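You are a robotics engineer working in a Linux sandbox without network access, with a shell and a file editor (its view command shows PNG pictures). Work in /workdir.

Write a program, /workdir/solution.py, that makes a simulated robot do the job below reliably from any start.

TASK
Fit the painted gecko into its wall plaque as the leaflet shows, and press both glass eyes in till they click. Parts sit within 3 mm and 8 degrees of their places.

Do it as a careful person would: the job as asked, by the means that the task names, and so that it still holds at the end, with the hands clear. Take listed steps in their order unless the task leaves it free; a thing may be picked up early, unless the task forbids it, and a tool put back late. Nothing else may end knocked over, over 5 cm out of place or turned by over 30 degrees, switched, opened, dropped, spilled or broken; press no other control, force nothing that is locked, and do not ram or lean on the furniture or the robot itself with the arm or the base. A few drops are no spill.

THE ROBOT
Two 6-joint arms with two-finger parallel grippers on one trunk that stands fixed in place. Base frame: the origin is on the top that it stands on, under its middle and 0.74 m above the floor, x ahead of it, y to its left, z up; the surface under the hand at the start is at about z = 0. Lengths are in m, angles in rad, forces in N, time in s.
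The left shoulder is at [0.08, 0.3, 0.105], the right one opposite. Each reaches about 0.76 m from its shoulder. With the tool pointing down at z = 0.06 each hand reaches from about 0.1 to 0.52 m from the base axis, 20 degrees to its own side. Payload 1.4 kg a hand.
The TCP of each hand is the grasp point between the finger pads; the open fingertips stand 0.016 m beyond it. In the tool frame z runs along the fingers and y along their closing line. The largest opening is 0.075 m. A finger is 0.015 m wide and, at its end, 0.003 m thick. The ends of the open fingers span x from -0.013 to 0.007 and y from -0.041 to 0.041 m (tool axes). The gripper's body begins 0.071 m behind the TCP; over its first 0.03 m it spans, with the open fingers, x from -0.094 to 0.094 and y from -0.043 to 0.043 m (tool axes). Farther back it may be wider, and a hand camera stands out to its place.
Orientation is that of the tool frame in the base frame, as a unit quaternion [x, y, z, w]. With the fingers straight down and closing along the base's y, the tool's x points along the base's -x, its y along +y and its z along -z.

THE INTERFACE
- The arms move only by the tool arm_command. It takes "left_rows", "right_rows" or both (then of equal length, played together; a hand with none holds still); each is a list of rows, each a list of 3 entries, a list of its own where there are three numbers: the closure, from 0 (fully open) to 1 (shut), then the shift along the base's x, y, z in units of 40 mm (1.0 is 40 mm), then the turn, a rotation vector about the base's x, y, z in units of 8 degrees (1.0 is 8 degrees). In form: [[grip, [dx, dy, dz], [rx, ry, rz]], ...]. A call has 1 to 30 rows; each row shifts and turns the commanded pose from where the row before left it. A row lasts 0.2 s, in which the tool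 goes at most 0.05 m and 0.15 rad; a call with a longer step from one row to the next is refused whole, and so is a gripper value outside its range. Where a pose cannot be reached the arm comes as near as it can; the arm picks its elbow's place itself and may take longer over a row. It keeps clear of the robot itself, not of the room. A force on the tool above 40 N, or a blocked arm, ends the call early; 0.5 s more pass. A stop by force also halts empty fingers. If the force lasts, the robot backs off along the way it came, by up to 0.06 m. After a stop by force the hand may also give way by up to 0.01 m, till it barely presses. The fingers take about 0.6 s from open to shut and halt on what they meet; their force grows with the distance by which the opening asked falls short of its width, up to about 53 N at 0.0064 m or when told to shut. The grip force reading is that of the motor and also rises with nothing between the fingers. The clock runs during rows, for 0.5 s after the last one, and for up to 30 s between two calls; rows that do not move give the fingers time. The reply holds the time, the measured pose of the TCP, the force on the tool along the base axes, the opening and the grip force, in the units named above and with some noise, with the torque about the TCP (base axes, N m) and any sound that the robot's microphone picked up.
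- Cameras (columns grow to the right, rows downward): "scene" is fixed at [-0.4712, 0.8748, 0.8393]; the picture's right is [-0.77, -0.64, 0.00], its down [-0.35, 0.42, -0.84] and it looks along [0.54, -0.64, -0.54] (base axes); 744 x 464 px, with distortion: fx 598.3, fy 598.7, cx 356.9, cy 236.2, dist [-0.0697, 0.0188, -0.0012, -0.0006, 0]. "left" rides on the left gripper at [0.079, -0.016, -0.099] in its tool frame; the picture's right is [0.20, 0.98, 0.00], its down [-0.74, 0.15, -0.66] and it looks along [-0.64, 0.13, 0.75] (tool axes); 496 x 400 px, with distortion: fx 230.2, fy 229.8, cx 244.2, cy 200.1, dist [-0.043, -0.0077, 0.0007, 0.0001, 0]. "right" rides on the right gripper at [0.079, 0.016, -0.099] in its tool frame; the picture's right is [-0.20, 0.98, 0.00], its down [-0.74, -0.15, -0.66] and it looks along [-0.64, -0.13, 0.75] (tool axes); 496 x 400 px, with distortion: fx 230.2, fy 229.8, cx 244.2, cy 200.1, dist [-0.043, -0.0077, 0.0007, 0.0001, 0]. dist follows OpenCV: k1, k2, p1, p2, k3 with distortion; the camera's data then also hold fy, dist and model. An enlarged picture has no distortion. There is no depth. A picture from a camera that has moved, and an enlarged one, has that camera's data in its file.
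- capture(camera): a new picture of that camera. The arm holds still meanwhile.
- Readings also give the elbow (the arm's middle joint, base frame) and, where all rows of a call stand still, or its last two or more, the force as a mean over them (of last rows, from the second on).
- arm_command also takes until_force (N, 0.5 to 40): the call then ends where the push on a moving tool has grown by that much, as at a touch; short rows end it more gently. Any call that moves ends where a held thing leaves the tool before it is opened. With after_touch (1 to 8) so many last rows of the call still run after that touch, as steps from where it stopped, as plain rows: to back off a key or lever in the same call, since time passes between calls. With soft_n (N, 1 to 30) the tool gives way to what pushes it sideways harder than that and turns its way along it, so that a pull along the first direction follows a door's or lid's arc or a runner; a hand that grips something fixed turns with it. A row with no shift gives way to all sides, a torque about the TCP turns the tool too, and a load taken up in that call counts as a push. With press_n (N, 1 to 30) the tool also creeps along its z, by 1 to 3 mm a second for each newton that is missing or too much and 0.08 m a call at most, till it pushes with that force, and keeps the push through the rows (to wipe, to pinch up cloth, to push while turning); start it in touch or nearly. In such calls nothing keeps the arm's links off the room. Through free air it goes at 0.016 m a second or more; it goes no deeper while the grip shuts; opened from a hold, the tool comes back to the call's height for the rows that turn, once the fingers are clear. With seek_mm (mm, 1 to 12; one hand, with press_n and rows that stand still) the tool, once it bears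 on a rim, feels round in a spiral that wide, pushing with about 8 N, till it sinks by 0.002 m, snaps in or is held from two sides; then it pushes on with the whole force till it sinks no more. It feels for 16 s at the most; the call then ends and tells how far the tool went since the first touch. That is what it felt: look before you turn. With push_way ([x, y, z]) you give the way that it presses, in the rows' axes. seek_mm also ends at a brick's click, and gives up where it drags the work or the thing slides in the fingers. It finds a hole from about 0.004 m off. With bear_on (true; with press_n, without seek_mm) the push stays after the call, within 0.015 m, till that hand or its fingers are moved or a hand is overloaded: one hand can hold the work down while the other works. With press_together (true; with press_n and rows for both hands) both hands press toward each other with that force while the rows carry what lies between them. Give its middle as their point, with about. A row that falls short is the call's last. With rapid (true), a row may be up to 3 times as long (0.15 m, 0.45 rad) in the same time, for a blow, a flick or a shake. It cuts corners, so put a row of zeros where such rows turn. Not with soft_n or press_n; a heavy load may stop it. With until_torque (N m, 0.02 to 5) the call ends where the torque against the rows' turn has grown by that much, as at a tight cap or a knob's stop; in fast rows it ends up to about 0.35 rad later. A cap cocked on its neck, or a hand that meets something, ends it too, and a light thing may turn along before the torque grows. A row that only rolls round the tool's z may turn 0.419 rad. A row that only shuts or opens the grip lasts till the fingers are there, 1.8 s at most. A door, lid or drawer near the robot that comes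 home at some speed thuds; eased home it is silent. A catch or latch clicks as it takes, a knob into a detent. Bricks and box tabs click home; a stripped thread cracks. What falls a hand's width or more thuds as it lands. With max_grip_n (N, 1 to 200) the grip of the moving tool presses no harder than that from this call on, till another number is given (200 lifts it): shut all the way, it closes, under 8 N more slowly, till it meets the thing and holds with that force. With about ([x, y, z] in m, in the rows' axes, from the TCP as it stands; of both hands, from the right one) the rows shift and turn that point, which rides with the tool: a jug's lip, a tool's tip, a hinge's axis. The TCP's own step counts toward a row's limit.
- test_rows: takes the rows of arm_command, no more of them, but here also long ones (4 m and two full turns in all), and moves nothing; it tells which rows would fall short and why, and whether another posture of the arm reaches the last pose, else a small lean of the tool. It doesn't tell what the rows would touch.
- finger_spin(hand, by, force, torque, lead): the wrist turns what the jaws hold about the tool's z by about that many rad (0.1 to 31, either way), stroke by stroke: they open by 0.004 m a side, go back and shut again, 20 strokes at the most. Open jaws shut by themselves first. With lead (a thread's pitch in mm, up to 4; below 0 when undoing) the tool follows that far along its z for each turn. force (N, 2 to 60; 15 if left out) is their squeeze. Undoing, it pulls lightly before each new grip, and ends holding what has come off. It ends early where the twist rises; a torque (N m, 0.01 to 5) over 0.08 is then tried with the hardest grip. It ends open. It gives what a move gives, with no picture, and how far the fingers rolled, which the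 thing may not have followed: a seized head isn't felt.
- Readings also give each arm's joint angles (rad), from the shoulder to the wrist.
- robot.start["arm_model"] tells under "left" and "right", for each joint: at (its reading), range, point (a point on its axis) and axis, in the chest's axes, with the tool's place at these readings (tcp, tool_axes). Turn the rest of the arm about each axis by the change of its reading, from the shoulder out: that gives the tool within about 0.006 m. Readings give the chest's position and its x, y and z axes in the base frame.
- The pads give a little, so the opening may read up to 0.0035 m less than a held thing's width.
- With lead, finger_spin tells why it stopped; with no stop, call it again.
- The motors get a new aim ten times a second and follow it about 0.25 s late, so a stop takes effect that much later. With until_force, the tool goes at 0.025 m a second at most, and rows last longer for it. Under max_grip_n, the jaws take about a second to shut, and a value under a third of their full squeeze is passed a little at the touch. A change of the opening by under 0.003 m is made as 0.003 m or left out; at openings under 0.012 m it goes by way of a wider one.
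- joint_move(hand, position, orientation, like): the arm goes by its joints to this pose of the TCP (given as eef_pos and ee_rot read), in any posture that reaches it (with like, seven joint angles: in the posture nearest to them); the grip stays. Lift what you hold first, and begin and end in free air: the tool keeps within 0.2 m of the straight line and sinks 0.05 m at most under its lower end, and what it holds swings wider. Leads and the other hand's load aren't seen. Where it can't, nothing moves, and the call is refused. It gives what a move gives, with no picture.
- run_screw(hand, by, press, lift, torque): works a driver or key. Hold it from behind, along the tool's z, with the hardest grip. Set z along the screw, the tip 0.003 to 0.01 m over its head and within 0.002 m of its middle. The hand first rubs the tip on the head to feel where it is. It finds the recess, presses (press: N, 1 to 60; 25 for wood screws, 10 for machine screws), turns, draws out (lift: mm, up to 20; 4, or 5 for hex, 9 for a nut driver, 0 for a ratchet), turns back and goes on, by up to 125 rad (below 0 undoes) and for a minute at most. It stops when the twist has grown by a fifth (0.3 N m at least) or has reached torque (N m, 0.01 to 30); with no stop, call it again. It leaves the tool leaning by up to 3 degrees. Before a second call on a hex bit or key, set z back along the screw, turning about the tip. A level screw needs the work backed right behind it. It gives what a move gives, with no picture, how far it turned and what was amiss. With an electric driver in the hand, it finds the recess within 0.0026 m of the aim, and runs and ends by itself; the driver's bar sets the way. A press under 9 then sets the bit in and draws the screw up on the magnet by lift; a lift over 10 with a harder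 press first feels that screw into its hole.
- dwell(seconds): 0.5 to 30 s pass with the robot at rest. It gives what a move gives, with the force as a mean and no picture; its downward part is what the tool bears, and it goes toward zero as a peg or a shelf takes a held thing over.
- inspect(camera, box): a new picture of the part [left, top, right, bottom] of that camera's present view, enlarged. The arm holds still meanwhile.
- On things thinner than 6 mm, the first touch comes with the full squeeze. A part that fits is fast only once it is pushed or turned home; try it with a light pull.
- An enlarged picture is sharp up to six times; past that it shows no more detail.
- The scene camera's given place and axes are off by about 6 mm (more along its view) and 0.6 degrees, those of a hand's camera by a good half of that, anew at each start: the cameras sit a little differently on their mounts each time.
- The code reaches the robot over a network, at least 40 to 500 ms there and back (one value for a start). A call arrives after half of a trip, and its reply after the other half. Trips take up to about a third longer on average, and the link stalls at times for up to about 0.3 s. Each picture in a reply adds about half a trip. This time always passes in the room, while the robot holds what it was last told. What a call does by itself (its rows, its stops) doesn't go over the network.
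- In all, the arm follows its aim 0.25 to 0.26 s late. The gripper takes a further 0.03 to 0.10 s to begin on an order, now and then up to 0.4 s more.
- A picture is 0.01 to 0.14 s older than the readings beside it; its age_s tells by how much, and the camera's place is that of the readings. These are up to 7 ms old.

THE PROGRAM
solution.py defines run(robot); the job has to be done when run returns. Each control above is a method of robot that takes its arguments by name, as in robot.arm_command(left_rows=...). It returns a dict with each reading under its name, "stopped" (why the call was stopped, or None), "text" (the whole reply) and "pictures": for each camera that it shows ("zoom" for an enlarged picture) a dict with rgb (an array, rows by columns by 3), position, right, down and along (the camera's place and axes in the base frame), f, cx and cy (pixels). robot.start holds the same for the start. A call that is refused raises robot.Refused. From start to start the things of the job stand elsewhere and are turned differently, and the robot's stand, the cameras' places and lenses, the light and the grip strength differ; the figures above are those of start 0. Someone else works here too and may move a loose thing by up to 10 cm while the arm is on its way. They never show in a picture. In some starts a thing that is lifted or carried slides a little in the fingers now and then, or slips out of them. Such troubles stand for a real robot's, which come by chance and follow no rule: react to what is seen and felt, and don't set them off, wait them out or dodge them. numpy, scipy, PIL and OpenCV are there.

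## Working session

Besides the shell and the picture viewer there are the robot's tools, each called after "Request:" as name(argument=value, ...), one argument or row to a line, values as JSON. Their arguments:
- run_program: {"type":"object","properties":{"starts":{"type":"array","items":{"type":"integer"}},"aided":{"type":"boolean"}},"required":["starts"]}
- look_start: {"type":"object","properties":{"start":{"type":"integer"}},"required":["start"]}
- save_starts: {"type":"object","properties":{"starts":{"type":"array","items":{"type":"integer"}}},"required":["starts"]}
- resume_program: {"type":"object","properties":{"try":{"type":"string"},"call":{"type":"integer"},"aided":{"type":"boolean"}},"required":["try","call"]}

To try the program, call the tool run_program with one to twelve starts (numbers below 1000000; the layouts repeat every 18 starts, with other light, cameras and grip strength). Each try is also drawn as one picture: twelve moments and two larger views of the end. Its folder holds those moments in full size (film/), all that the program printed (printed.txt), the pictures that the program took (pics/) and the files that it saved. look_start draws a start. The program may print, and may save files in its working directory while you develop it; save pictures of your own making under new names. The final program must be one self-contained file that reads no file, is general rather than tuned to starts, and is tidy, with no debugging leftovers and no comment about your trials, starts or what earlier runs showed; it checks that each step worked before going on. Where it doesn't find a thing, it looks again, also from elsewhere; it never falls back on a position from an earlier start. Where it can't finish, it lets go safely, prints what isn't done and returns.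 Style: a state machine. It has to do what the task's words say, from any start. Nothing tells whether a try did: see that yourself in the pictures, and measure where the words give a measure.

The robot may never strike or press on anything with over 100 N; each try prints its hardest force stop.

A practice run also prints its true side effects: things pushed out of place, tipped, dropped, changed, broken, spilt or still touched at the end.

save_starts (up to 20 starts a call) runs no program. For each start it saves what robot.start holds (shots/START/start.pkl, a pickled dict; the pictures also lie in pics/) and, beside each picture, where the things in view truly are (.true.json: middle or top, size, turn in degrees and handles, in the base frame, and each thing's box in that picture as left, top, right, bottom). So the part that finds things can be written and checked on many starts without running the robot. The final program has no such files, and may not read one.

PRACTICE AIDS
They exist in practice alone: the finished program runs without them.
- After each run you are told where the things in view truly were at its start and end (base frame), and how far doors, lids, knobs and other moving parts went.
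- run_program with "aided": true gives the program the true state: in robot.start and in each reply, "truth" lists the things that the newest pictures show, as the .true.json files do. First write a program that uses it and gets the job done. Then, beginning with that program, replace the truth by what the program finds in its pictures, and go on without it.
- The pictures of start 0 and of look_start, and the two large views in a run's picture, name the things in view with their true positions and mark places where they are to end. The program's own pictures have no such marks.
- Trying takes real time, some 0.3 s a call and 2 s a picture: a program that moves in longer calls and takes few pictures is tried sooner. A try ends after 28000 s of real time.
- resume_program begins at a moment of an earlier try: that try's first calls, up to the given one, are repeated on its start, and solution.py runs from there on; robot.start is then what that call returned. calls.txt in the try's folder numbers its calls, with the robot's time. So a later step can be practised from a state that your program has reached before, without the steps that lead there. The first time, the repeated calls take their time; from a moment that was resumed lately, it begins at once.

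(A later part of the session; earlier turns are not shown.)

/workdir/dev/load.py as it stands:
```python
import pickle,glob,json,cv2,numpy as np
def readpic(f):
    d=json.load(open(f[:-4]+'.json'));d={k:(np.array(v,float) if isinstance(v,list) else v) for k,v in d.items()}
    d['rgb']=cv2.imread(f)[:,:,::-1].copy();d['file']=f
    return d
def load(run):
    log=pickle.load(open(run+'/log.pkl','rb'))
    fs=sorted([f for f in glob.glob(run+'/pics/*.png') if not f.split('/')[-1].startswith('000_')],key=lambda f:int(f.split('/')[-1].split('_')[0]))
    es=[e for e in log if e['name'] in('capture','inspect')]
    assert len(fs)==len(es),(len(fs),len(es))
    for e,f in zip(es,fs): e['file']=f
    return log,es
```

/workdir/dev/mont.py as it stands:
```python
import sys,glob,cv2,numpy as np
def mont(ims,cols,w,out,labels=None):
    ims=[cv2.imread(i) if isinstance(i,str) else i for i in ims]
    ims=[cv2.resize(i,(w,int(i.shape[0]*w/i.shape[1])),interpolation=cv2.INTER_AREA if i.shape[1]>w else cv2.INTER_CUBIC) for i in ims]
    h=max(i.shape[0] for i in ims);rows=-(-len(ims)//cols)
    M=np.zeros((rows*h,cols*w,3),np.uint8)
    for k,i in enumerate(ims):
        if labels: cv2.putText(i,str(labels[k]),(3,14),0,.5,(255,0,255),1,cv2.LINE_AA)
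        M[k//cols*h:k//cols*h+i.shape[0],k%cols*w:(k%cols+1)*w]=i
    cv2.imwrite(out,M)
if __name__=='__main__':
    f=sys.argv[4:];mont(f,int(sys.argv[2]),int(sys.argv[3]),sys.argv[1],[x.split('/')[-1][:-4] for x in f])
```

View /workdir/v/a.png

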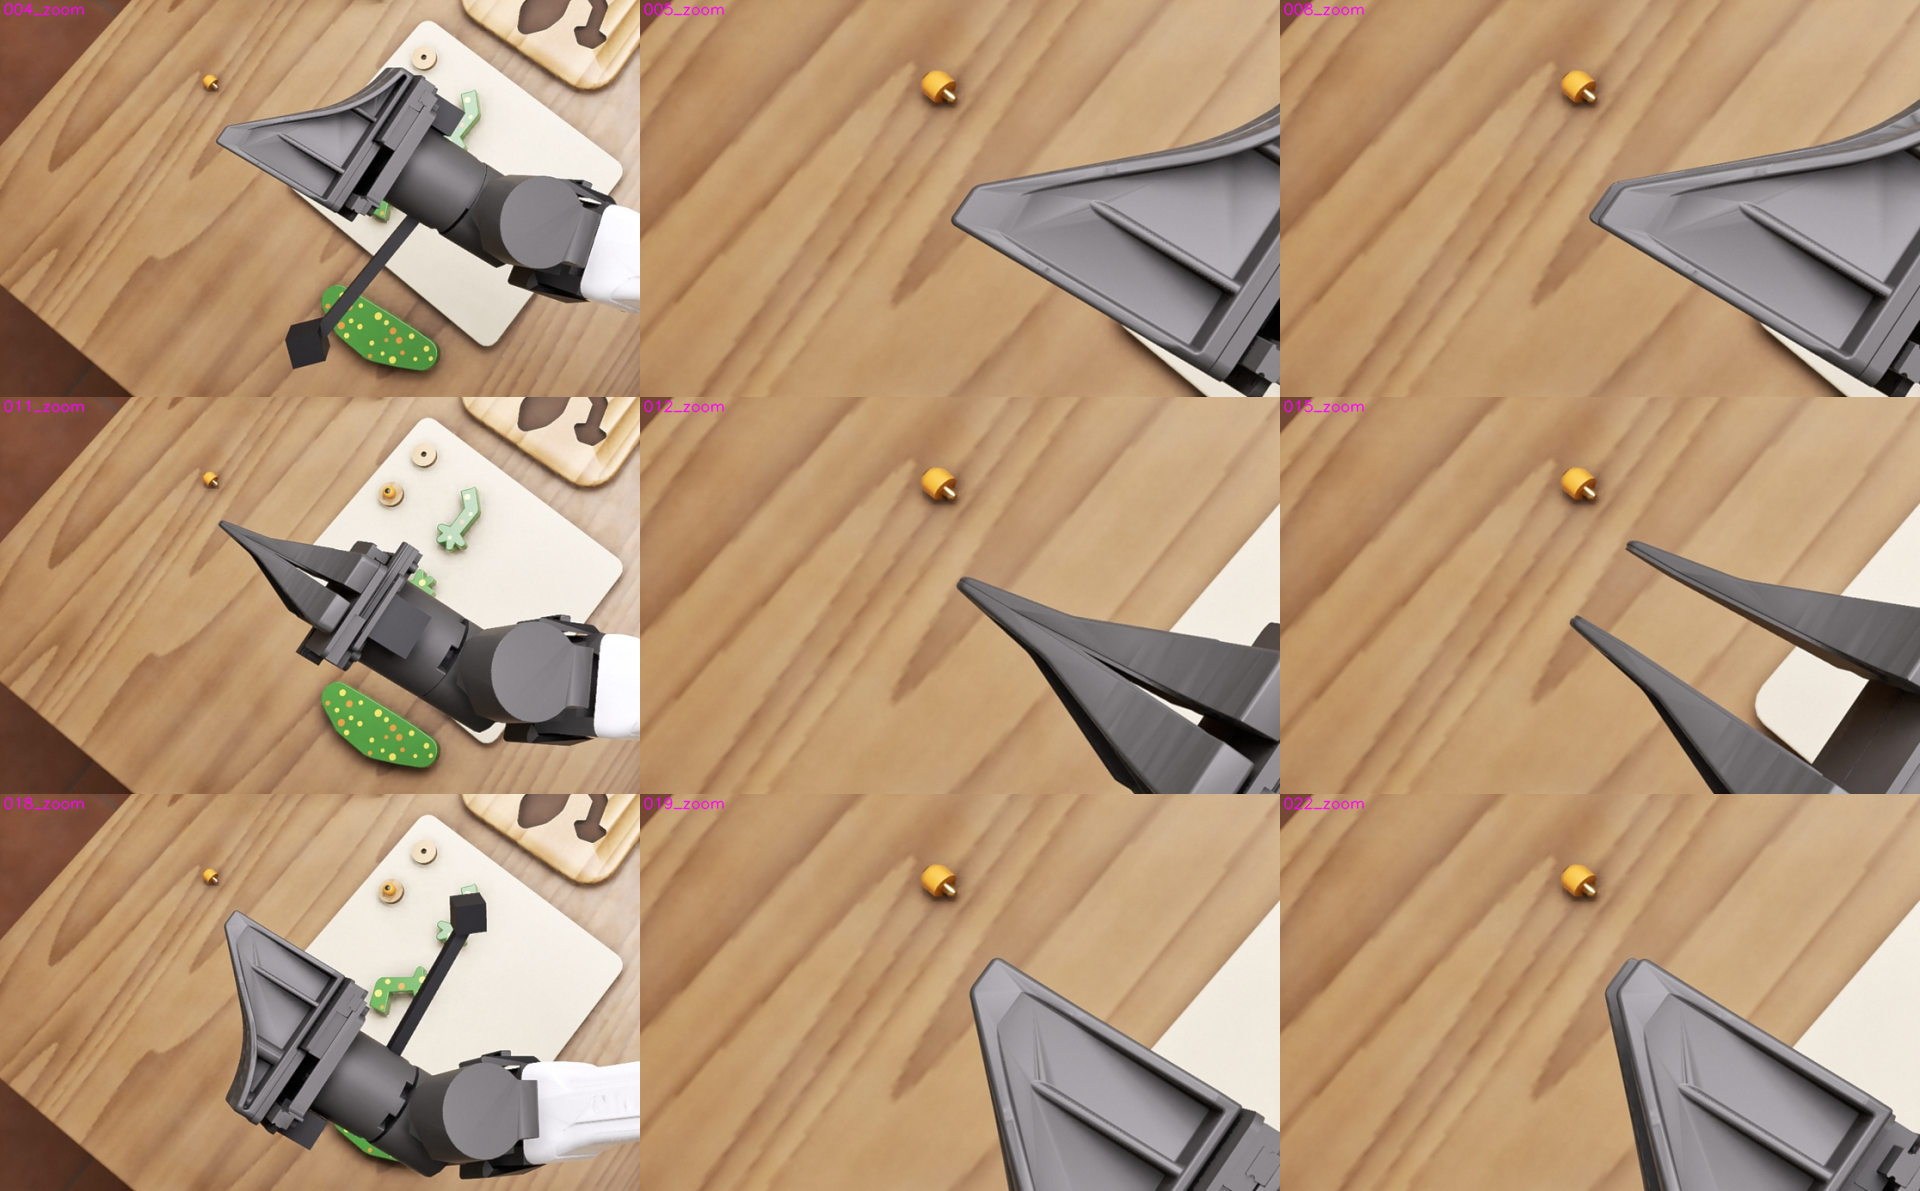

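```bash
cd /workdir; ls; ls dev src runs; cat src/a_geom.py; cat src/c_view.py
```

```text
dev
pics
runs
shots
solution.py
src
start0
v
dev:
G.pkl
an1.pkl
an1.py
an2.py
an3.py
ba.pkl
base0.py
exp1.py
exp2.py
exp3.py
gen_model.py
kin0.py
lib.py
load.py
mk1.py
mk2.py
mk3.py
mk4.py
mk5.py
mk6.py
model.pkl
mont.py
recess.pkl
views.pkl

runs:
002_start1
003_start8
004_start13
004_start2
005_start12
005_start4
006_start13

src:
a_geom.py
b_shapes.py
c_view.py
"""Fit the painted gecko into its wall plaque and press both glass eyes in."""

import cv2
import numpy as np
from scipy import ndimage
from scipy.optimize import least_squares
from scipy.spatial.transform import Rotation


# --------------------------------------------------------------------------------------
# Poses are 4 x 4 matrices
# --------------------------------------------------------------------------------------

UP = np.array([0.0, 0.0, 1.0])
DOWN = np.diag([-1.0, 1.0, -1.0])  # the tool's axes with the fingers straight down
DEG = np.pi / 180


def pose(rotation=np.eye(3), position=(0, 0, 0)):
    result = np.eye(4)
    result[:3, :3], result[:3, 3] = rotation, position
    return result


def rot(vector):
    return cv2.Rodrigues(np.asarray(vector, float))[0]


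def rot_x(angle):
    return rot([angle, 0, 0])


def rot_y(angle):
    return rot([0, angle, 0])


def rot_z(angle):
    return rot([0, 0, angle])


def rotvec(rotation):
    return Rotation.from_matrix(rotation[:3, :3]).as_rotvec()


def inv(T):
    return pose(T[:3, :3].T, -T[:3, :3].T @ T[:3, 3])


def apply(T, points):
    return np.asarray(points) @ T[:3, :3].T + T[:3, 3]


def twist(x):
    """The pose that a shift x[:3] and a rotation vector x[3:] make."""
    return pose(rot(x[3:6]), x[:3])


def untwist(T):
    return np.r_[T[:3, 3], rotvec(T)]


def shifted(T, shift):
    return pose(T[:3, :3], T[:3, 3] + shift)


def flat_pose(x, y, z, yaw):
    return pose(rot_z(yaw), (x, y, z))


def yaw_of(T):
    return np.arctan2(T[1, 0] - T[0, 1], T[0, 0] + T[1, 1])


def tilt_of(T):
    return np.arccos(np.clip(T[2, 2], -1, 1))


def norm(vectors):
    return np.linalg.norm(vectors, axis=-1)


def unit(vectors):
    return vectors / (norm(vectors)[..., None] + 1e-12)


def swing(start, end):
    """The smallest rotation that turns one unit vector onto another."""
    axis = np.cross(start, end)
    return rot(unit(axis) * np.arctan2(norm(axis), np.dot(start, end)))


def at_height(points, z):
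    return np.c_[points, np.full(len(points), z)]


def along_outline(polygon, spacing):
    """Evenly spread points on a counter-clockwise polygon, and their outward normals."""
    sides = np.roll(polygon, -1, 0) - polygon
    ends = np.cumsum(norm(sides))
    stations = np.arange(spacing / 2, ends[-1], spacing)
    side = np.searchsorted(ends, stations)
    tangents = unit(sides[side])
    points = polygon[side] + sides[side] - tangents * (ends[side] - stations)[:, None]
    return points, np.c_[tangents[:, 1], -tangents[:, 0]]


# --------------------------------------------------------------------------------------
# Pictures, and fitting known edges to them
# --------------------------------------------------------------------------------------

def blur(image, sigma):
    return cv2.GaussianBlur(image, (0, 0), sigma)


class View:
    """One picture with its lens and the camera's pose in the base frame."""

    def __init__(self, picture):
        self.rgb = picture["rgb"].astype(np.float32)
        self.size = np.array(self.rgb.shape[1::-1])
        self.focal = np.array([picture["f"], picture.get("fy", picture["f"])])
        self.centre = np.array([picture["cx"], picture["cy"]])
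        self.dist = np.array(picture.get("dist", np.zeros(5)), float)
        u, _, v = np.linalg.svd(np.c_[picture["right"], picture["down"], picture["along"]])
        self.pose = pose(u @ v, picture["position"])
        self.hidden = np.zeros(self.rgb.shape[:2], np.uint8)
        red, green, blue = np.moveaxis(blur(self.rgb, 0.6), 2, 0)
        self.red = red
        self.green = (green - np.maximum(red, blue)) / (red + green + blue + 40)

    def pixels(self, points):
        """Where points in the camera's frame show."""
        depth = np.maximum(points[..., 2], 1e-3)
        x, y = points[..., 0] / depth, points[..., 1] / depth
        if self.dist.any():
            k1, k2, p1, p2, k3 = self.dist
            r = np.minimum(x * x + y * y, 3.0)
            x, y = (x * k + 2 * p1 * x * y + p2 * (r + 2 * x * x),
                    y * k + 2 * p2 * x * y + p1 * (r + 2 * y * y))
        return np.clip(np.stack([x, y], -1) * self.focal + self.centre, -9000, 9000)

    def shows(self, points):
        """Where points in the base frame show."""
        return self.pixels(apply(inv(self.pose), points))

    def rays(self, pixels):
        """Unit directions in the camera's frame through pixels."""
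        pixels = np.asarray(pixels, float)
        ideal = (pixels.reshape(-1, 1, 2) - self.centre) / self.focal
        ideal = cv2.undistortPoints(ideal, np.eye(3), self.dist)[:, 0]
        return unit(at_height(ideal, 1.0)).reshape(pixels.shape[:-1] + (3,))

    def on_level(self, pixels, z):
        """The points at a height in the base frame that pixels show."""
        rays = self.rays(pixels) @ self.pose[:3, :3].T
        run = (z - self.pose[2, 3]) / np.minimum(rays[..., 2], -1e-3)
        return self.pose[:3, 3] + rays * run[..., None]

    @staticmethod
    def sample(image, pixels):
        flat = pixels.reshape(-1, 2)
        values = ndimage.map_coordinates(image, flat.T[::-1], order=1, mode="nearest")
        return values.reshape(pixels.shape[:-1])

    def open_at(self, pixels, hidden=None, border=2):
        """Which pixels lie in the picture with nothing known in front of them."""
        hidden = self.hidden if hidden is None else hidden
        inside = ((pixels >= border) & (pixels <= self.size - 1 - border)).all(-1)
        index = np.clip(np.rint(pixels).astype(int), 0, self.size - 1)
        return inside & (hidden[index[..., 1], index[..., 0]] == 0)

    def fill_hull(self, mask, points):
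        hull = cv2.convexHull(self.pixels(points).astype(np.float32))
        cv2.fillConvexPoly(mask, np.rint(hull).astype(np.int32), 1)

    def fill_prism(self, mask, M, outline, bottom, top):
        """Draw an upright prism that has the pose M in the camera's frame."""
        low, high = (np.rint(self.pixels(apply(M, at_height(outline, z)))).astype(np.int32)
                     for z in (bottom, top))
        cv2.fillPoly(mask, [high], 1)
        for wall in np.stack([low, np.roll(low, -1, 0), np.roll(high, -1, 0), high], 1):
            cv2.fillConvexPoly(mask, wall, 1)


class Edges:
    """Points on a thing's edges: across each, along its normal, a channel rises."""

    def __init__(self, points, tangents, normals, channel, contrast, sigma, hidden=None):
        self.points, self.tangents, self.normals = points, tangents, normals
        self.channel, self.contrast, self.sigma, self.hidden = channel, contrast, sigma, hidden

    def measure(self, view, M, reach):
        """Look across each open point; give the points, their directions, the finds and hits."""
        seen = apply(M, self.points)
        here = view.pixels(seen)
        along = unit(view.pixels(apply(M, self.points + 1e-4 * self.tangents)) - here)
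        across = np.c_[along[:, 1], -along[:, 0]]
        step = view.pixels(apply(M, self.points + 1e-4 * self.normals)) - here
        across *= np.sign((across * step).sum(1))[:, None]
        keep = (seen[:, 2] > 0.02) & view.open_at(here, self.hidden)
        keep &= view.open_at(here + 2 * across, self.hidden)
        keep &= view.open_at(here - 2 * across, self.hidden)
        if not keep.any():
            return self.points[keep], across[keep], here[keep], np.zeros(0, bool)
        here, across = here[keep], across[keep]
        span = np.clip(reach * view.focal[0] / seen[keep, 2], 1.5, 40)
        offsets = np.arange(-np.ceil(span.max()) - 3, np.ceil(span.max()) + 3.1, 0.5)
        line = here[:, None] + offsets[:, None] * across[:, None]
        profile = view.sample(self.channel, line)
        rise = ndimage.gaussian_filter1d(profile, 1.6, axis=1, order=1, mode="nearest") * 6
        nearness = np.where(abs(offsets) <= span[:, None], 1 - 0.5 * (offsets / span[:, None]) ** 2, 0)
        peaks = (rise >= np.roll(rise, 1, 1)) & (rise > np.roll(rise, -1, 1))
        merit = rise * nearness * peaks * view.open_at(line, self.hidden)
        best = np.clip(merit.argmax(1), 1, len(offsets) - 2)
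        rows = np.arange(len(best))
        before, peak, after = (rise[rows, best + k] for k in (-1, 0, 1))
        fraction = np.clip(0.5 * (after - before) / (2 * peak - before - after + 1e-9), -1, 1)
        found = here + (offsets[best] + 0.5 * fraction)[:, None] * across
        return self.points[keep], across, found, (merit[rows, best] > 0) & (peak > self.contrast)


class Fit:
    """A thing's pose in the camera's frame, its weight, and how well each kind of edge agrees."""

    def __init__(self, M, information, counts, shares):
        self.M, self.information, self.counts, self.shares = M, information, counts, shares
        self.count = int(sum(counts))
        self.share = np.dot(counts, shares) / max(self.count, 1)


def fit_edges(view, edges_at, M, reaches, prior, spread):
    """Refine the pose M on the edges that edges_at(M) lists, held loosely to a prior pose."""
    stiffness = np.diag(1 / np.asarray(spread, float) ** 2) if np.ndim(spread) == 1 else spread
    for reach in reaches:
        groups = edges_at(M)
        measured = [group.measure(view, M, reach) for group in groups]
        points, across, found, hits = (np.concatenate(column) for column in zip(*measured))
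        kinds = np.concatenate([np.full(len(m[0]), i) for i, m in enumerate(measured)])
        sigma = np.array([group.sigma for group in groups])[kinds]
        if hits.sum() < 6:
            return Fit(M, np.zeros((6, 6)), [0] * len(groups), [0] * len(groups))
        for softness in (1.0, 0.6, 0.4, 0.4):
            seen = apply(M, points)
            scale = view.focal[0] / seen[:, 2]
            error = ((view.pixels(seen) - found) * across).sum(1)
            slope = np.c_[across, -(across * seen[:, :2]).sum(1) / seen[:, 2]] * scale[:, None]
            slope = slope @ M[:3, :3]
            jacobian = np.c_[slope, np.cross(points, slope)]
            cutoff = np.maximum(1.6 * softness * reach * scale, 3 * sigma)
            weight = hits * np.maximum(1 - (error / cutoff) ** 2, 0) ** 2 / sigma ** 2
            information = (jacobian.T * weight) @ jacobian
            pull = (jacobian.T * weight) @ error + stiffness @ untwist(inv(prior) @ M)
            M = M @ twist(-np.linalg.solve(information + stiffness, pull))
    agrees = hits & (abs(error) < np.maximum(0.0005 * scale, 0.8))
    counts = [(kinds == i).sum() for i in range(len(groups))]
    shares = [agrees[kinds == i].sum() / max(count, 1) for i, count in enumerate(counts)]
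    return Fit(M, information, counts, shares)


def score_poses(view, image, poses, probes, weights):
    """For many poses in the camera's frame, the weighted sum of an image at a thing's probes."""
    padded = np.pad(np.where(view.hidden > 0, 0, image), 1).astype(np.float32)
    scores = []
    for chunk in np.array_split(poses.astype(np.float32), 1 + len(poses) * len(probes) // 500000):
        seen = probes.astype(np.float32) @ chunk[:, :3, :3].transpose(0, 2, 1) + chunk[:, None, :3, 3]
        index = np.clip(view.pixels(seen) + 1.5, 0, view.size + 1).astype(np.int32)
        scores.append(padded[index[..., 1], index[..., 0]] @ weights)
    return np.concatenate(scores)


def slid_poses(M, reach, step, turns=(0.0,), axes=None):
    """The pose M shifted over a grid and turned, within its own level or that of given axes."""
    axes = M[:3, :3] if axes is None else axes
    run = np.arange(-round(reach / step), round(reach / step) + 1) * step
    shifts = at_height(np.stack(np.meshgrid(run, run), -1).reshape(-1, 2), 0) @ axes.T
    poses = np.array([pose(rot(axes[:, 2] * turn) @ M[:3, :3], M[:3, 3]) for turn in turns])
    poses = np.repeat(poses[:, None], len(shifts), 1)
    poses[:, :, :3, 3] += shifts
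    return poses.reshape(-1, 4, 4)
```

```bash
cd /workdir; cat dev/base0.py; cat dev/lib.py; cut -c1-200 src/b_shapes.py | head -60; wc src/*
```

```text
import numpy as np, pickle, time, cv2
from scipy.spatial.transform import Rotation as Rot
np.set_printoptions(precision=4,suppress=True,linewidth=170)
def pose(R,p):
    T=np.eye(4);T[:3,:3]=R;T[:3,3]=p;return T
def rv(v): return cv2.Rodrigues(np.asarray(v,float))[0]
def logr(R): return Rot.from_matrix(R).as_rotvec()
def rx(a): return rv([a,0,0])
def ry(a): return rv([0,a,0])
def rz(a): return rv([0,0,a])
DOWN=np.diag([-1.,1,-1])
SIDE={'left':1,'right':-1}
LO=np.array([-2.5,-1.53,0.04,-1.535,-1.53,-2.059]);HI=np.array([2.5,2.05,3.05,1.535,1.53,2.059])
FORE=np.hypot(.245,.06);FA=np.arctan2(.06,.245)
def angles(hand,q):
    s=SIDE[hand];return np.array([-s*q[0],q[1],q[3],q[4],s*(q[5]-np.pi/2),s*q[6]])
def fk(hand,a):
    Z=rz(a[0]);P=ry(a[1]+a[2]+a[3]-np.pi)
    w=np.array([.02+.264*np.sin(a[1]),0,.105+.264*np.cos(a[1])])+ry(a[1]+a[2]-np.pi/2)@[.245,0,.06]+P@[0,0,-.074]
    R=Z@P@rx(a[4])@rz(a[5])@DOWN
    return pose(R,np.array([.06,.3*SIDE[hand],0])+Z@w+R@[.044,0,.1662])
def ik(hand,T):
    R=T[:3,:3];w=T[:3,3]-R@[.044,0,.1662]-[.06,.3*SIDE[hand],0]
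    a0=np.arctan2(w[1],w[0]);M=rz(-a0)@R@DOWN
    p=np.arctan2(M[0,2],M[2,2]);a4=-np.arcsin(np.clip(M[1,2],-1,1));a5=np.arctan2(M[1,0],M[1,1])
    r=np.hypot(w[0],w[1])-.02+.074*np.sin(p);z=w[2]-.105+.074*np.cos(p)
    d=np.hypot(r,z);c=(d*d-.264**2-FORE**2)/(2*.264*FORE)
    if abs(c)>1: return None
    e=np.arccos(c);a1=np.arctan2(r,z)-np.arctan2(FORE*np.sin(e),.264+FORE*c);a2=e+FA
    return np.array([a0,a1,a2,p+np.pi-a1-a2,a4,a5])
def margin(hand,T):
    a=ik(hand,T)
    return -9 if a is None else min((a-LO).min(),(HI-a).min())
class Bot:
    def __init__(s,robot):
        s.r=robot;s.last=robot.start;s.log=[];s.n=0;s.grip={'left':0,'right':0}
        s.cmd={h:pose(DOWN,[.4,.3*SIDE[h],.13]) for h in SIDE}
    def call(s,name,tag=None,**kw):
        r=getattr(s.r,name)(**kw);s.n+=1
        if 'left_eef_pos' in r: s.last=r
        d={k:v for k,v in r.items() if k!='pictures'}
        s.log.append(dict(n=s.n,name=name,tag=tag,kw=kw,reply=d,state={k:v for k,v in s.last.items() if k not in('pictures','truth','arm_model')},cmd={h:s.cmd[h].copy() for h in SIDE}))
        if r.get('stopped') or any('reach' in k for k in r): print(s.n,r.get('stopped'),[(k,v) for k,v in r.items() if 'reach' in k])
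        return r
    def T(s,h): return pose(Rot.from_quat(s.last[h+'_ee_rot']).as_matrix(),s.last[h+'_eef_pos'])
    def a(s,h): return angles(h,s.last[h+'_joint angles'])
    def rows(s,h,Ts):
        out=[];P=s.cmd[h]
        for T in Ts:
            out.append([s.grip[h],((T[:3,3]-P[:3,3])/.04).tolist(),(logr(T[:3,:3]@P[:3,:3].T)/np.radians(8)).tolist()]);P=T
        s.cmd[h]=P;return out
    def go(s,h,T,step=.03,turn=.12,still=1,tag=None,**kw):
        a0,a1=ik(h,s.cmd[h]),ik(h,T)
        assert margin(h,T)>0,(h,T,a1)
        n=1
        while True:
            Ts=[fk(h,a0+(a1-a0)*t) for t in np.linspace(0,1,n+1)]
            if all(np.linalg.norm(A[:3,3]-B[:3,3])<step and np.linalg.norm(logr(A[:3,:3]@B[:3,:3].T))<turn for A,B in zip(Ts,Ts[1:])):break
            n+=1
        Ts=Ts[1:]+[T]*still
        for i in range(0,len(Ts),30): r=s.call('arm_command',tag=tag,**{h+'_rows':s.rows(h,Ts[i:i+30])},**kw)
        return r
    def zoom(s,cam,pic,P,rad,tag=None):
        d=np.array(P)-pic['position'];z=d@pic['along'];x,y=d@pic['right']/z,d@pic['down']/z
        k=1+pic['dist'][0]*(x*x+y*y)+pic['dist'][1]*(x*x+y*y)**2
        u,v=pic['f']*x*k+pic['cx'],pic['f']*y*k+pic['cy'];H,W=pic['rgb'].shape[:2]
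        hh=max(rad*pic['f']/z,H/12);ww=hh*W/H
        u=np.clip(u,ww,W-ww);v=np.clip(v,hh,H-hh)
        return s.call('inspect',tag=tag,camera=cam,box=[int(u-ww),int(v-hh),int(u+ww),int(v+hh)])['pictures']['zoom']
    def save(s): pickle.dump(s.log,open('log.pkl','wb'))
import glob,sys,pickle,json,time
sys.path.insert(0,'/workdir/dev')
from load import readpic,load
from mont import mont
for _f in sorted(glob.glob('/workdir/src/*.py')): exec(compile(open(_f).read(),_f,'exec'))
np.set_printoptions(precision=3,suppress=True,linewidth=170)
def truth(s): return json.load(open(f'/workdir/shots/{s%18}/pics/000_scene.true.json'))['things']
def tpose(t): return pose(rot_z(t['yaw']*DEG),t['centre'])
MM=np.array([1e3]*3+[1/DEG]*3)

# --------------------------------------------------------------------------------------
# The kit's shapes, in mm. The plaque's frame has its origin in the plaque's middle, the
# gecko's head towards -x and z up. A part's frame has the same axes once it is fitted.
# --------------------------------------------------------------------------------------

def millimetres(text):
    return np.array([row.split(",") for row in text.split()], float) / 1000


RECESS = millimetres("""
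    121.68,-27.71 120.64,-25.57 109.73,-7.94 104.5,-1.71 84.19,13.79 82.44,15.02 80.32,15.79
    54.63,22.78 50.42,23.66 20.22,21.39 16.46,21.64 10.21,21.55 9.12,21.84 1.97,40.3 2.12,40.79
    19.42,51.38 20.21,50.96 26.1,46.05 28.37,45.53 30.62,46.17 31.95,47.48 36,57.26 37.49,59.99
    37.37,61.92 35.57,64.53 31.07,73.05 29.41,74.87 27.78,75.36 25.86,75.41 15.89,76.8 14.82,76.73
    13.1,76.18 11.59,74.69 10.87,72.34 12.32,64.44 11.97,63.8 -12.08,51.14 -13.81,49.76
    -14.95,48.41 -15.95,45.99 -15.87,41.83 -10.26,21.76 -10.54,21.28 -26.27,20.59 -47.89,19.17
    -48.02,19.96 -44.54,40.1 -44.84,42.23 -45.77,44.36 -48.65,47.06 -64.67,60.23 -64.92,60.99
    -62.14,68.42 -62.18,70.69 -63.41,72.72 -65.73,73.8 -79.44,74.49 -81.53,73.18 -88.1,64.94
    -89.32,63.84 -90.33,61.9 -87.58,48.97 -87.14,47.79 -85.7,45.95 -84.19,45.28 -82.66,45.2
    -81.55,45.46 -75.3,49.03 -74.11,49.55 -60.74,37.59 -60.75,36.76 -65.56,17.86 -67.78,17.53
    -79.72,16.43 -81.87,17.72 -91.77,23.91 -96.7,25.95 -109.14,27.28 -113.83,27.66 -118.32,26.95
    -122.5,25.26 -136.36,17.64 -137.9,16.47 -139.43,14.65 -140.48,12.35 -140.45,7.95 -139.46,5.56
    -138.35,4.08 -126.48,-6.18 -122.93,-8.92 -118.06,-10.89 -107.65,-13.79 -102.25,-14.53
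    -96.77,-13.84 -84.56,-10.97 -71.16,-17.15 -71.02,-17.77 -77.42,-33.03 -77.84,-33.72
    -97.62,-39.74 -102.71,-32.54 -104.02,-31.91 -106.08,-31.57 -108.2,-32.26 -109.39,-33.46
    -116.83,-42.8 -117.42,-44.77 -117.43,-46 -114.31,-57.68 -113.32,-59.4 -110.83,-61.16
    -99.99,-65.39 -97.09,-65.19 -95.05,-63.15 -94.59,-61.95 -94.01,-54.01 -93.64,-53.55
    -70.62,-47.42 -68.23,-46.6 -67.19,-45.76 -65.75,-44.12 -59,-30.73 -56.36,-24.93 -55.59,-23.58
    -54.49,-22.61 -25.28,-24.54 -19.24,-23.82 -7.32,-19.4 -6.9,-19.61 -6.85,-20.04 -8.21,-37.87
    -7.42,-41.22 -6.73,-42.67 -4.3,-44.83 -2.41,-45.79 22.35,-56.4 22.69,-56.79 21.84,-65.14
    22.52,-66.95 23.82,-68.35 25.4,-69.01 27.56,-69.03 39.39,-66.57 40.35,-66.02 41.8,-64.62
    45.22,-56.62 46.9,-53.4 47.44,-51.61 47.1,-49.67 45.59,-47.74 40.6,-38.07 38.36,-36.84
    37.21,-36.71 35.31,-37.24 34.64,-37.7 29.13,-43.11 28.62,-43.35 9.58,-33.83 8.99,-33.32
    8.93,-32.69 11.79,-16.13 12.66,-11.47 26.77,-4.84 50.35,0.22 61.36,-1.53 74.06,-3.6
    94.51,-16.47 105.55,-32.29 105.48,-33.85 104.59,-43.86 102.78,-45.4 96.35,-50.24 95.53,-50.51
    79.86,-48.2 76.62,-49 74.72,-50.41 73.26,-53.13 73.15,-56.16 73.8,-58.06 74.86,-59.69
    77.55,-61.47 95.79,-64.84 99.92,-64.84 101.69,-63.95 117.13,-53.46 118.55,-51.62 119.27,-49.43
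    121.66,-32.13""")

# name: (place in the plaque, outline, painted dots as x, y, radius), in the leaflet's order
SHAPES = {
    "body": ("-29.77,-1.52", """
        61.47,8.98 60.87,12.7 59.33,15.96 57.36,18.49 54.97,20.36 50.78,22.08 44.41,22.38
        28.58,22.38 -1.18,21.03 -17.66,19.77 -25.5,19.4 -47.79,17.42 -51.62,16.82 -54.16,15.74
        -56.89,13.88 -59.57,10.63 -61.34,6.52 -61.68,2.77 -61.23,0.06 -59.93,-3.34 -57.82,-6.17
        -55.7,-7.93 -53.52,-9.14 -31.2,-19.16 -29.38,-19.77 -24.06,-20.34 5.45,-22.22 10.78,-21.31
        32.8,-13.33 54.43,-3.37 57.55,-1.06 59.84,2.02 61.06,5.39""", """
        30.25,15.94,2.42 48.29,14.6,2.42 -6.3,13.33,3.31 3.53,12.84,2.19 -25.63,11.95,2.02
        13.15,10.37,2.93 -45.35,9.77,2.92 56.72,9.9,1.89 22.88,6.87,2.83 -33.94,5.4,2.93
        45.02,2.03,1.69 12.78,0.71,1.71 31.91,-0.03,1.98 -14.86,-3.2,2.32 -24.87,-3.53,2.06
        -51.1,-4.92,2.15 -40.08,-5.18,2.06 3.19,-8.56,2.14 28.05,-9.78,3.06 -29.85,-11.68,3.12
        17.02,-10.32,1.7 -20.32,-15.87,2.36 8.74,-18.29,1.84"""),
    "head": ("-111.43,6.35", """
        -27.64,7.06 -28.29,5.22 -28.3,2.13 -27.25,-0.39 -25.63,-2.23 -16.28,-10.45 -11.2,-14.54
        -5.94,-16.63 2.98,-19.12 8.94,-20.09 14.54,-19.43 22.17,-17.46 23.2,-16.62 23.13,-15.59
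        20.32,-11.87 18.9,-8.11 18.4,-4.6 18.65,-1.76 19.8,1.87 21.84,5.17 23.41,6.7 27.46,9.26
        28.01,10.15 28.02,11.02 26.76,12 19.24,16.85 14.48,18.8 -1.59,20.59 -6.58,19.94
        -11.26,18.02 -24.97,10.1 -26.44,8.85""", """
        -9.66,11.92,2.31 10.43,11.87,2.16 20.56,9.63,2.28 -22.42,5.68,3.18 14.37,1.65,2.01
  104   296  2538 src/a_geom.py
  118   696  9056 src/b_shapes.py
  176  1162  9361 src/c_view.py
  398  2154 20955 total
```

View /workdir/start0/pics/000_scene.png

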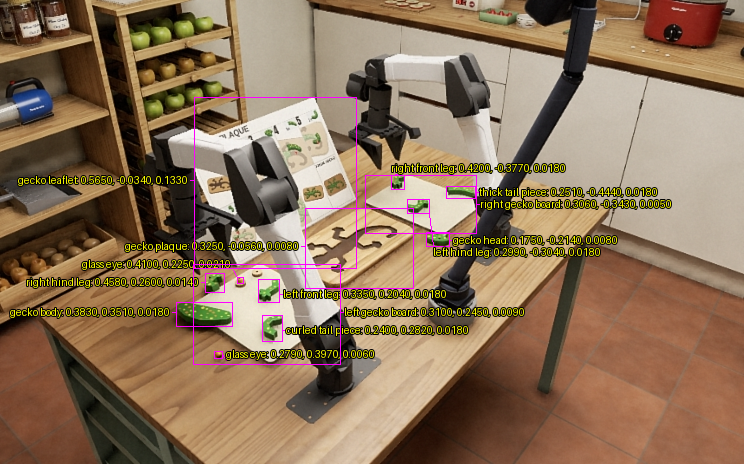

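```bash
cd /workdir; cat dev/exp3.py; ls runs/006_start13/pics | head -80; cat dev/load.py; cat dev/an3.py | head -80; tail -60 src/b_shapes.py
```

```text
def run(robot):
    b=Bot(robot)
    try:
        pic=robot.start['pictures']['scene'];h='left'
        P=np.array([.42,.42,.36]);v=pic['position']-P;v/=np.linalg.norm(v)
        z=np.array([1,.1,0.]);z-=v*(z@v);z/=np.linalg.norm(z)
        b.go(h,pose(ry(-.7)@DOWN,[.45,.4,.25]))
        for k,R in enumerate([np.c_[np.cross(v,z),v,z],np.c_[-v,np.cross(z,-v),z],np.c_[np.cross(-v,z),-v,z]]):
            T=pose(R,P);print(k,margin(h,T),ik(h,T))
            if margin(h,T)<0: continue
            for g in(1,.7):
                b.grip[h]=g;b.go(h,T,still=5)
                b.zoom('scene',pic,P-.1*z,.13,tag=(k,g));b.zoom('scene',pic,P-.02*z,.01,tag=(k,g))
        b.grip[h]=0
        for h in SIDE:
            b.go(h,pose(DOWN,[.36,.3*SIDE[h],.10]))
            for g in(0,.5,.85,1):
                b.grip[h]=g;b.go(h,b.cmd[h],still=6);b.call('inspect',camera=h,box=[150,110,350,270],tag=(h,g))
    finally: b.save()
000_left.json
000_left.png
000_right.json
000_right.png
000_scene.json
000_scene.png
004_zoom.json
004_zoom.png
005_zoom.json
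005_zoom.png
007_zoom.json
007_zoom.png
008_zoom.json
008_zoom.png
011_zoom.json
011_zoom.png
012_zoom.json
012_zoom.png
014_zoom.json
014_zoom.png
015_zoom.json
015_zoom.png
018_zoom.json
018_zoom.png
019_zoom.json
019_zoom.png
021_zoom.json
021_zoom.png
022_zoom.json
022_zoom.png
026_zoom.json
026_zoom.png
028_zoom.json
028_zoom.png
031_zoom.json
031_zoom.png
033_zoom.json
033_zoom.png
037_zoom.json
037_zoom.png
039_zoom.json
039_zoom.png
042_zoom.json
042_zoom.png
044_zoom.json
044_zoom.png
import pickle,glob,json,cv2,numpy as np
def readpic(f):
    d=json.load(open(f[:-4]+'.json'));d={k:(np.array(v,float) if isinstance(v,list) else v) for k,v in d.items()}
    d['rgb']=cv2.imread(f)[:,:,::-1].copy();d['file']=f
    return d
def load(run):
    log=pickle.load(open(run+'/log.pkl','rb'))
    fs=sorted([f for f in glob.glob(run+'/pics/*.png') if not f.split('/')[-1].startswith('000_')],key=lambda f:int(f.split('/')[-1].split('_')[0]))
    es=[e for e in log if e['name'] in('capture','inspect')]
    assert len(fs)==len(es),(len(fs),len(es))
    for e,f in zip(es,fs): e['file']=f
    return log,es
from lib import *
import base0
log,es=load('runs/005_start4')
prev=None
for e in es[30:52]+es[100:]:
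    h=e['tag'][0];v=View(readpic(e['file']));st=e['state']
    T=pose(Rotation.from_quat(st[h+'_ee_rot']).as_matrix(),st[h+'_eef_pos']);F=base0.fk(h,base0.angles(h,st[h+'_joint angles']))
    print(e['name'][:3],'cam in tool',np.round((inv(T)@v.pose)[:3,3]*1e3,1),'fk-read',np.round(untwist(inv(F)@T)*MM,2),'chest',st['chest position'],'dcam',np.round(untwist(inv(prev)@v.pose)*MM,2) if e['name']=='inspect' else '')
    prev=v.pose
        -11.26,18.02 -24.97,10.1 -26.44,8.85""", """
        -9.66,11.92,2.31 10.43,11.87,2.16 20.56,9.63,2.28 -22.42,5.68,3.18 14.37,1.65,2.01
        3.26,0.07,3.24 -10.81,-3,3.1 14.26,-8.98,2.7"""),
    "thick tail": ("66.47,3.39", """
        -39.7,17.1 -39.79,15.58 -37.37,13.25 -35.98,11.41 -34.26,7.42 -33.76,3.66 -34.24,-0.16
        -35.88,-4.27 -35.88,-5.22 -35.14,-5.96 -33.97,-5.92 -20.88,-3.38 -16.2,-2.31 7.07,-6.02
        8.14,-6.34 27.21,-18.49 31.18,-19.58 33.15,-19.36 35.93,-18.17 38.28,-15.7 39.2,-13.95
        39.52,-11.73 39.32,-9.58 38.6,-7.4 36.96,-5.28 16.36,10.51 13.56,11.67 -12.88,18.74
        -16.56,19.37 -38.56,17.71""", """
        -22.54,15.36,2.07 -12.31,13.58,2.94 9.95,7.49,3.27 -5.59,6.57,3.23 -18.23,6.05,2.72
        16.07,-1.82,3.16 25.71,-1.8,2.13 31.22,-10.33,1.91"""),
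    "curled tail": ("97.78,-36.86", """
        11.32,27.93 10.09,27.53 8.42,23.65 5.6,20.77 3.06,19.52 0.39,18.88 -0.12,17.76 0.12,16.88
        8.75,4.42 7.52,-7.87 -1.57,-14.46 -6.4,-13.8 -16.23,-12.19 -18.07,-12.16 -20.61,-12.84
        -23.06,-15.02 -23.81,-18.03 -23.04,-21.14 -20.76,-23.32 -2.04,-27.23 1.68,-27.34
        4.49,-25.88 5.45,-24.99 17.61,-16.94 19.88,-14.54 20.55,-12.78 23.04,4.26 23.06,8.77
        22.13,10.71""", """
        13.51,16.23,2.27 14.12,4.7,2.88 8.95,-11.4,2.04 -17.14,-17.59,2.41 3.45,-21.98,2.24
        -6.37,-22.7,1.99"""),
    "left front leg": ("-86.98,-41.75", """
        29.85,18.36 29.18,18.88 26.18,19.35 18.09,23.06 16.89,23.06 16.13,22.19 10.25,8.45
        9.55,7.27 -10.36,1.31 -11.13,1.44 -11.92,2.18 -16.2,8.37 -18.61,9.35 -20.64,8.83 -21.79,7.7
        -22.29,6.36 -22.27,5.37 -21.3,1.24 -21.41,0.55 -22.26,0.19 -27.08,0.17 -28.65,-0.79
        -29.51,-2.42 -29.52,-4.13 -28.57,-5.86 -23.93,-8.08 -23.15,-9.05 -26.45,-13.62 -26.45,-15.6
        -25.83,-16.88 -24.06,-18.21 -21.91,-18.36 -17.84,-16.12 -16.91,-16.11 -15.85,-19.83
        -14.75,-21.6 -13.14,-22.49 -10.81,-22.36 -9.93,-22.06 -8.89,-21.12 -8.49,-19.96 -7.82,-12.6
        -7.22,-11.53 -6.49,-10.91 16.36,-4.88 19.6,-3.04 20.97,-0.98 30,16.93""", """
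        18.5,14.53,2.99 11.23,-1.39,1.96 0.32,-2.56,2.31 -17.8,-7.79,2"""),
    "right front leg": ("-67.93,46.36", """
        -12.75,26.4 -13.52,25.64 -14.09,23.8 -13.01,18.78 -14.07,18.1 -19.02,18.12 -20.7,16.97
        -21.57,14.91 -21.21,12.99 -20.37,11.9 -16.19,9.96 -15.47,9.26 -15.6,8.49 -18.7,4.44
        -18.7,2.69 -17.55,0.73 -16.69,0.09 -15.88,-0.21 -14.04,-0.21 -7.23,3.68 -5.8,3.85
        7.98,-8.29 7.93,-9.96 3.97,-26.1 4.63,-27.38 5.76,-27.72 18.85,-26.14 19.22,-24.96
        22.12,-8.37 22.12,-4.29 21.57,-3.05 20.3,-1.14 2.56,13.53 2.21,14.93 4.89,22.01 4.89,23.96
        4.04,25.48 1.94,26.67 -0.51,26.25 -4.11,22.61 -4.66,22.47 -5.27,22.84 -7.21,25.72
        -8.64,26.98 -10.37,27.35""", """
        -10.13,23.78,1.76 -2.75,16.01,3.1 3.3,6.34,3.05 -10.76,6.78,2.32 17.42,-6.73,2.71
        13.84,-18.32,2.51"""),
    "left hind leg": ("19.50,-40.38", """
        -24.74,21.31 -25.24,19.92 -26.9,2.47 -25.94,-1.21 -24.92,-2.68 -23.06,-4.07 2.8,-15.22
        3.91,-16.61 3.54,-19.06 3.39,-25.21 4.28,-26.77 5.95,-27.59 7.61,-27.6 9.58,-26.58
        12.38,-22 13.11,-22.27 16.51,-25.14 18.66,-25.35 20.71,-24.46 21.76,-22.96 21.96,-20.7
        19.91,-16.58 19.76,-15.94 20.4,-15.3 24.85,-14.24 26.18,-13.23 26.83,-12.02 26.72,-9.62
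        25.41,-7.89 20.35,-6.85 19.56,-6.05 19.71,-5.16 21.39,-1.08 21.4,-0.29 20.77,1.43
        19.18,2.61 16.77,2.66 15.49,1.88 10.36,-3.29 9.74,-3.69 8.78,-3.7 -10.44,6.05 -11,6.59
        -11.44,7.65 -8.56,24.47 -8.37,25.99 -9.03,27.02 -11.12,26.4""", """
        -20.02,14.61,2.8 -22.02,2.18,2.19 -13.18,-3.12,2.25 15.3,-6.01,1.96 3.96,-7.02,3.01
        10.58,-16.73,1.91"""),
    "right hind leg": ("10.24,48.77", """
        18.77,25.08 16.98,25.68 14.94,25.3 11.43,21.95 10.52,21.61 7.47,26.25 6.23,26.91 4.24,26.91
        2.46,25.9 1.57,23.64 3.05,15.68 3.02,15.16 2.26,14.4 -21.89,1.57 -23.48,0.39 -25.19,-2.63
        -25.19,-6.88 -20.63,-22.33 -19.21,-26.64 -13.31,-26.6 -4.14,-26.26 -2.88,-25.73
        -3.11,-24.57 -9.09,-8.74 -8.01,-7.33 -3.26,-4.09 -2.64,-3.49 8.89,3.55 9.68,3.32 15.92,-1.8
        17.88,-2.31 19.83,-1.76 21.15,-0.54 21.63,1.3 21.16,3.13 19.3,6.47 19.91,7.29 23.65,8.35
        24.98,9.12 26.07,10.74 25.94,12.88 25.04,14.42 23.66,15.26 19.33,15.82 18.41,16.35
        20.32,21.6 19.96,23.67""", """
        12.1,16.86,3.1 15.57,5.13,1.83 -2.07,2.28,3.06 -16.01,0.03,2.47 -17.96,-13.38,3.41
        -7.66,-22.72,1.91"""),
}
SOCKETS = millimetres("0.42,11.95,8 0.24,-8.98,8")  # the eyes' holes, in the head's frame
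```

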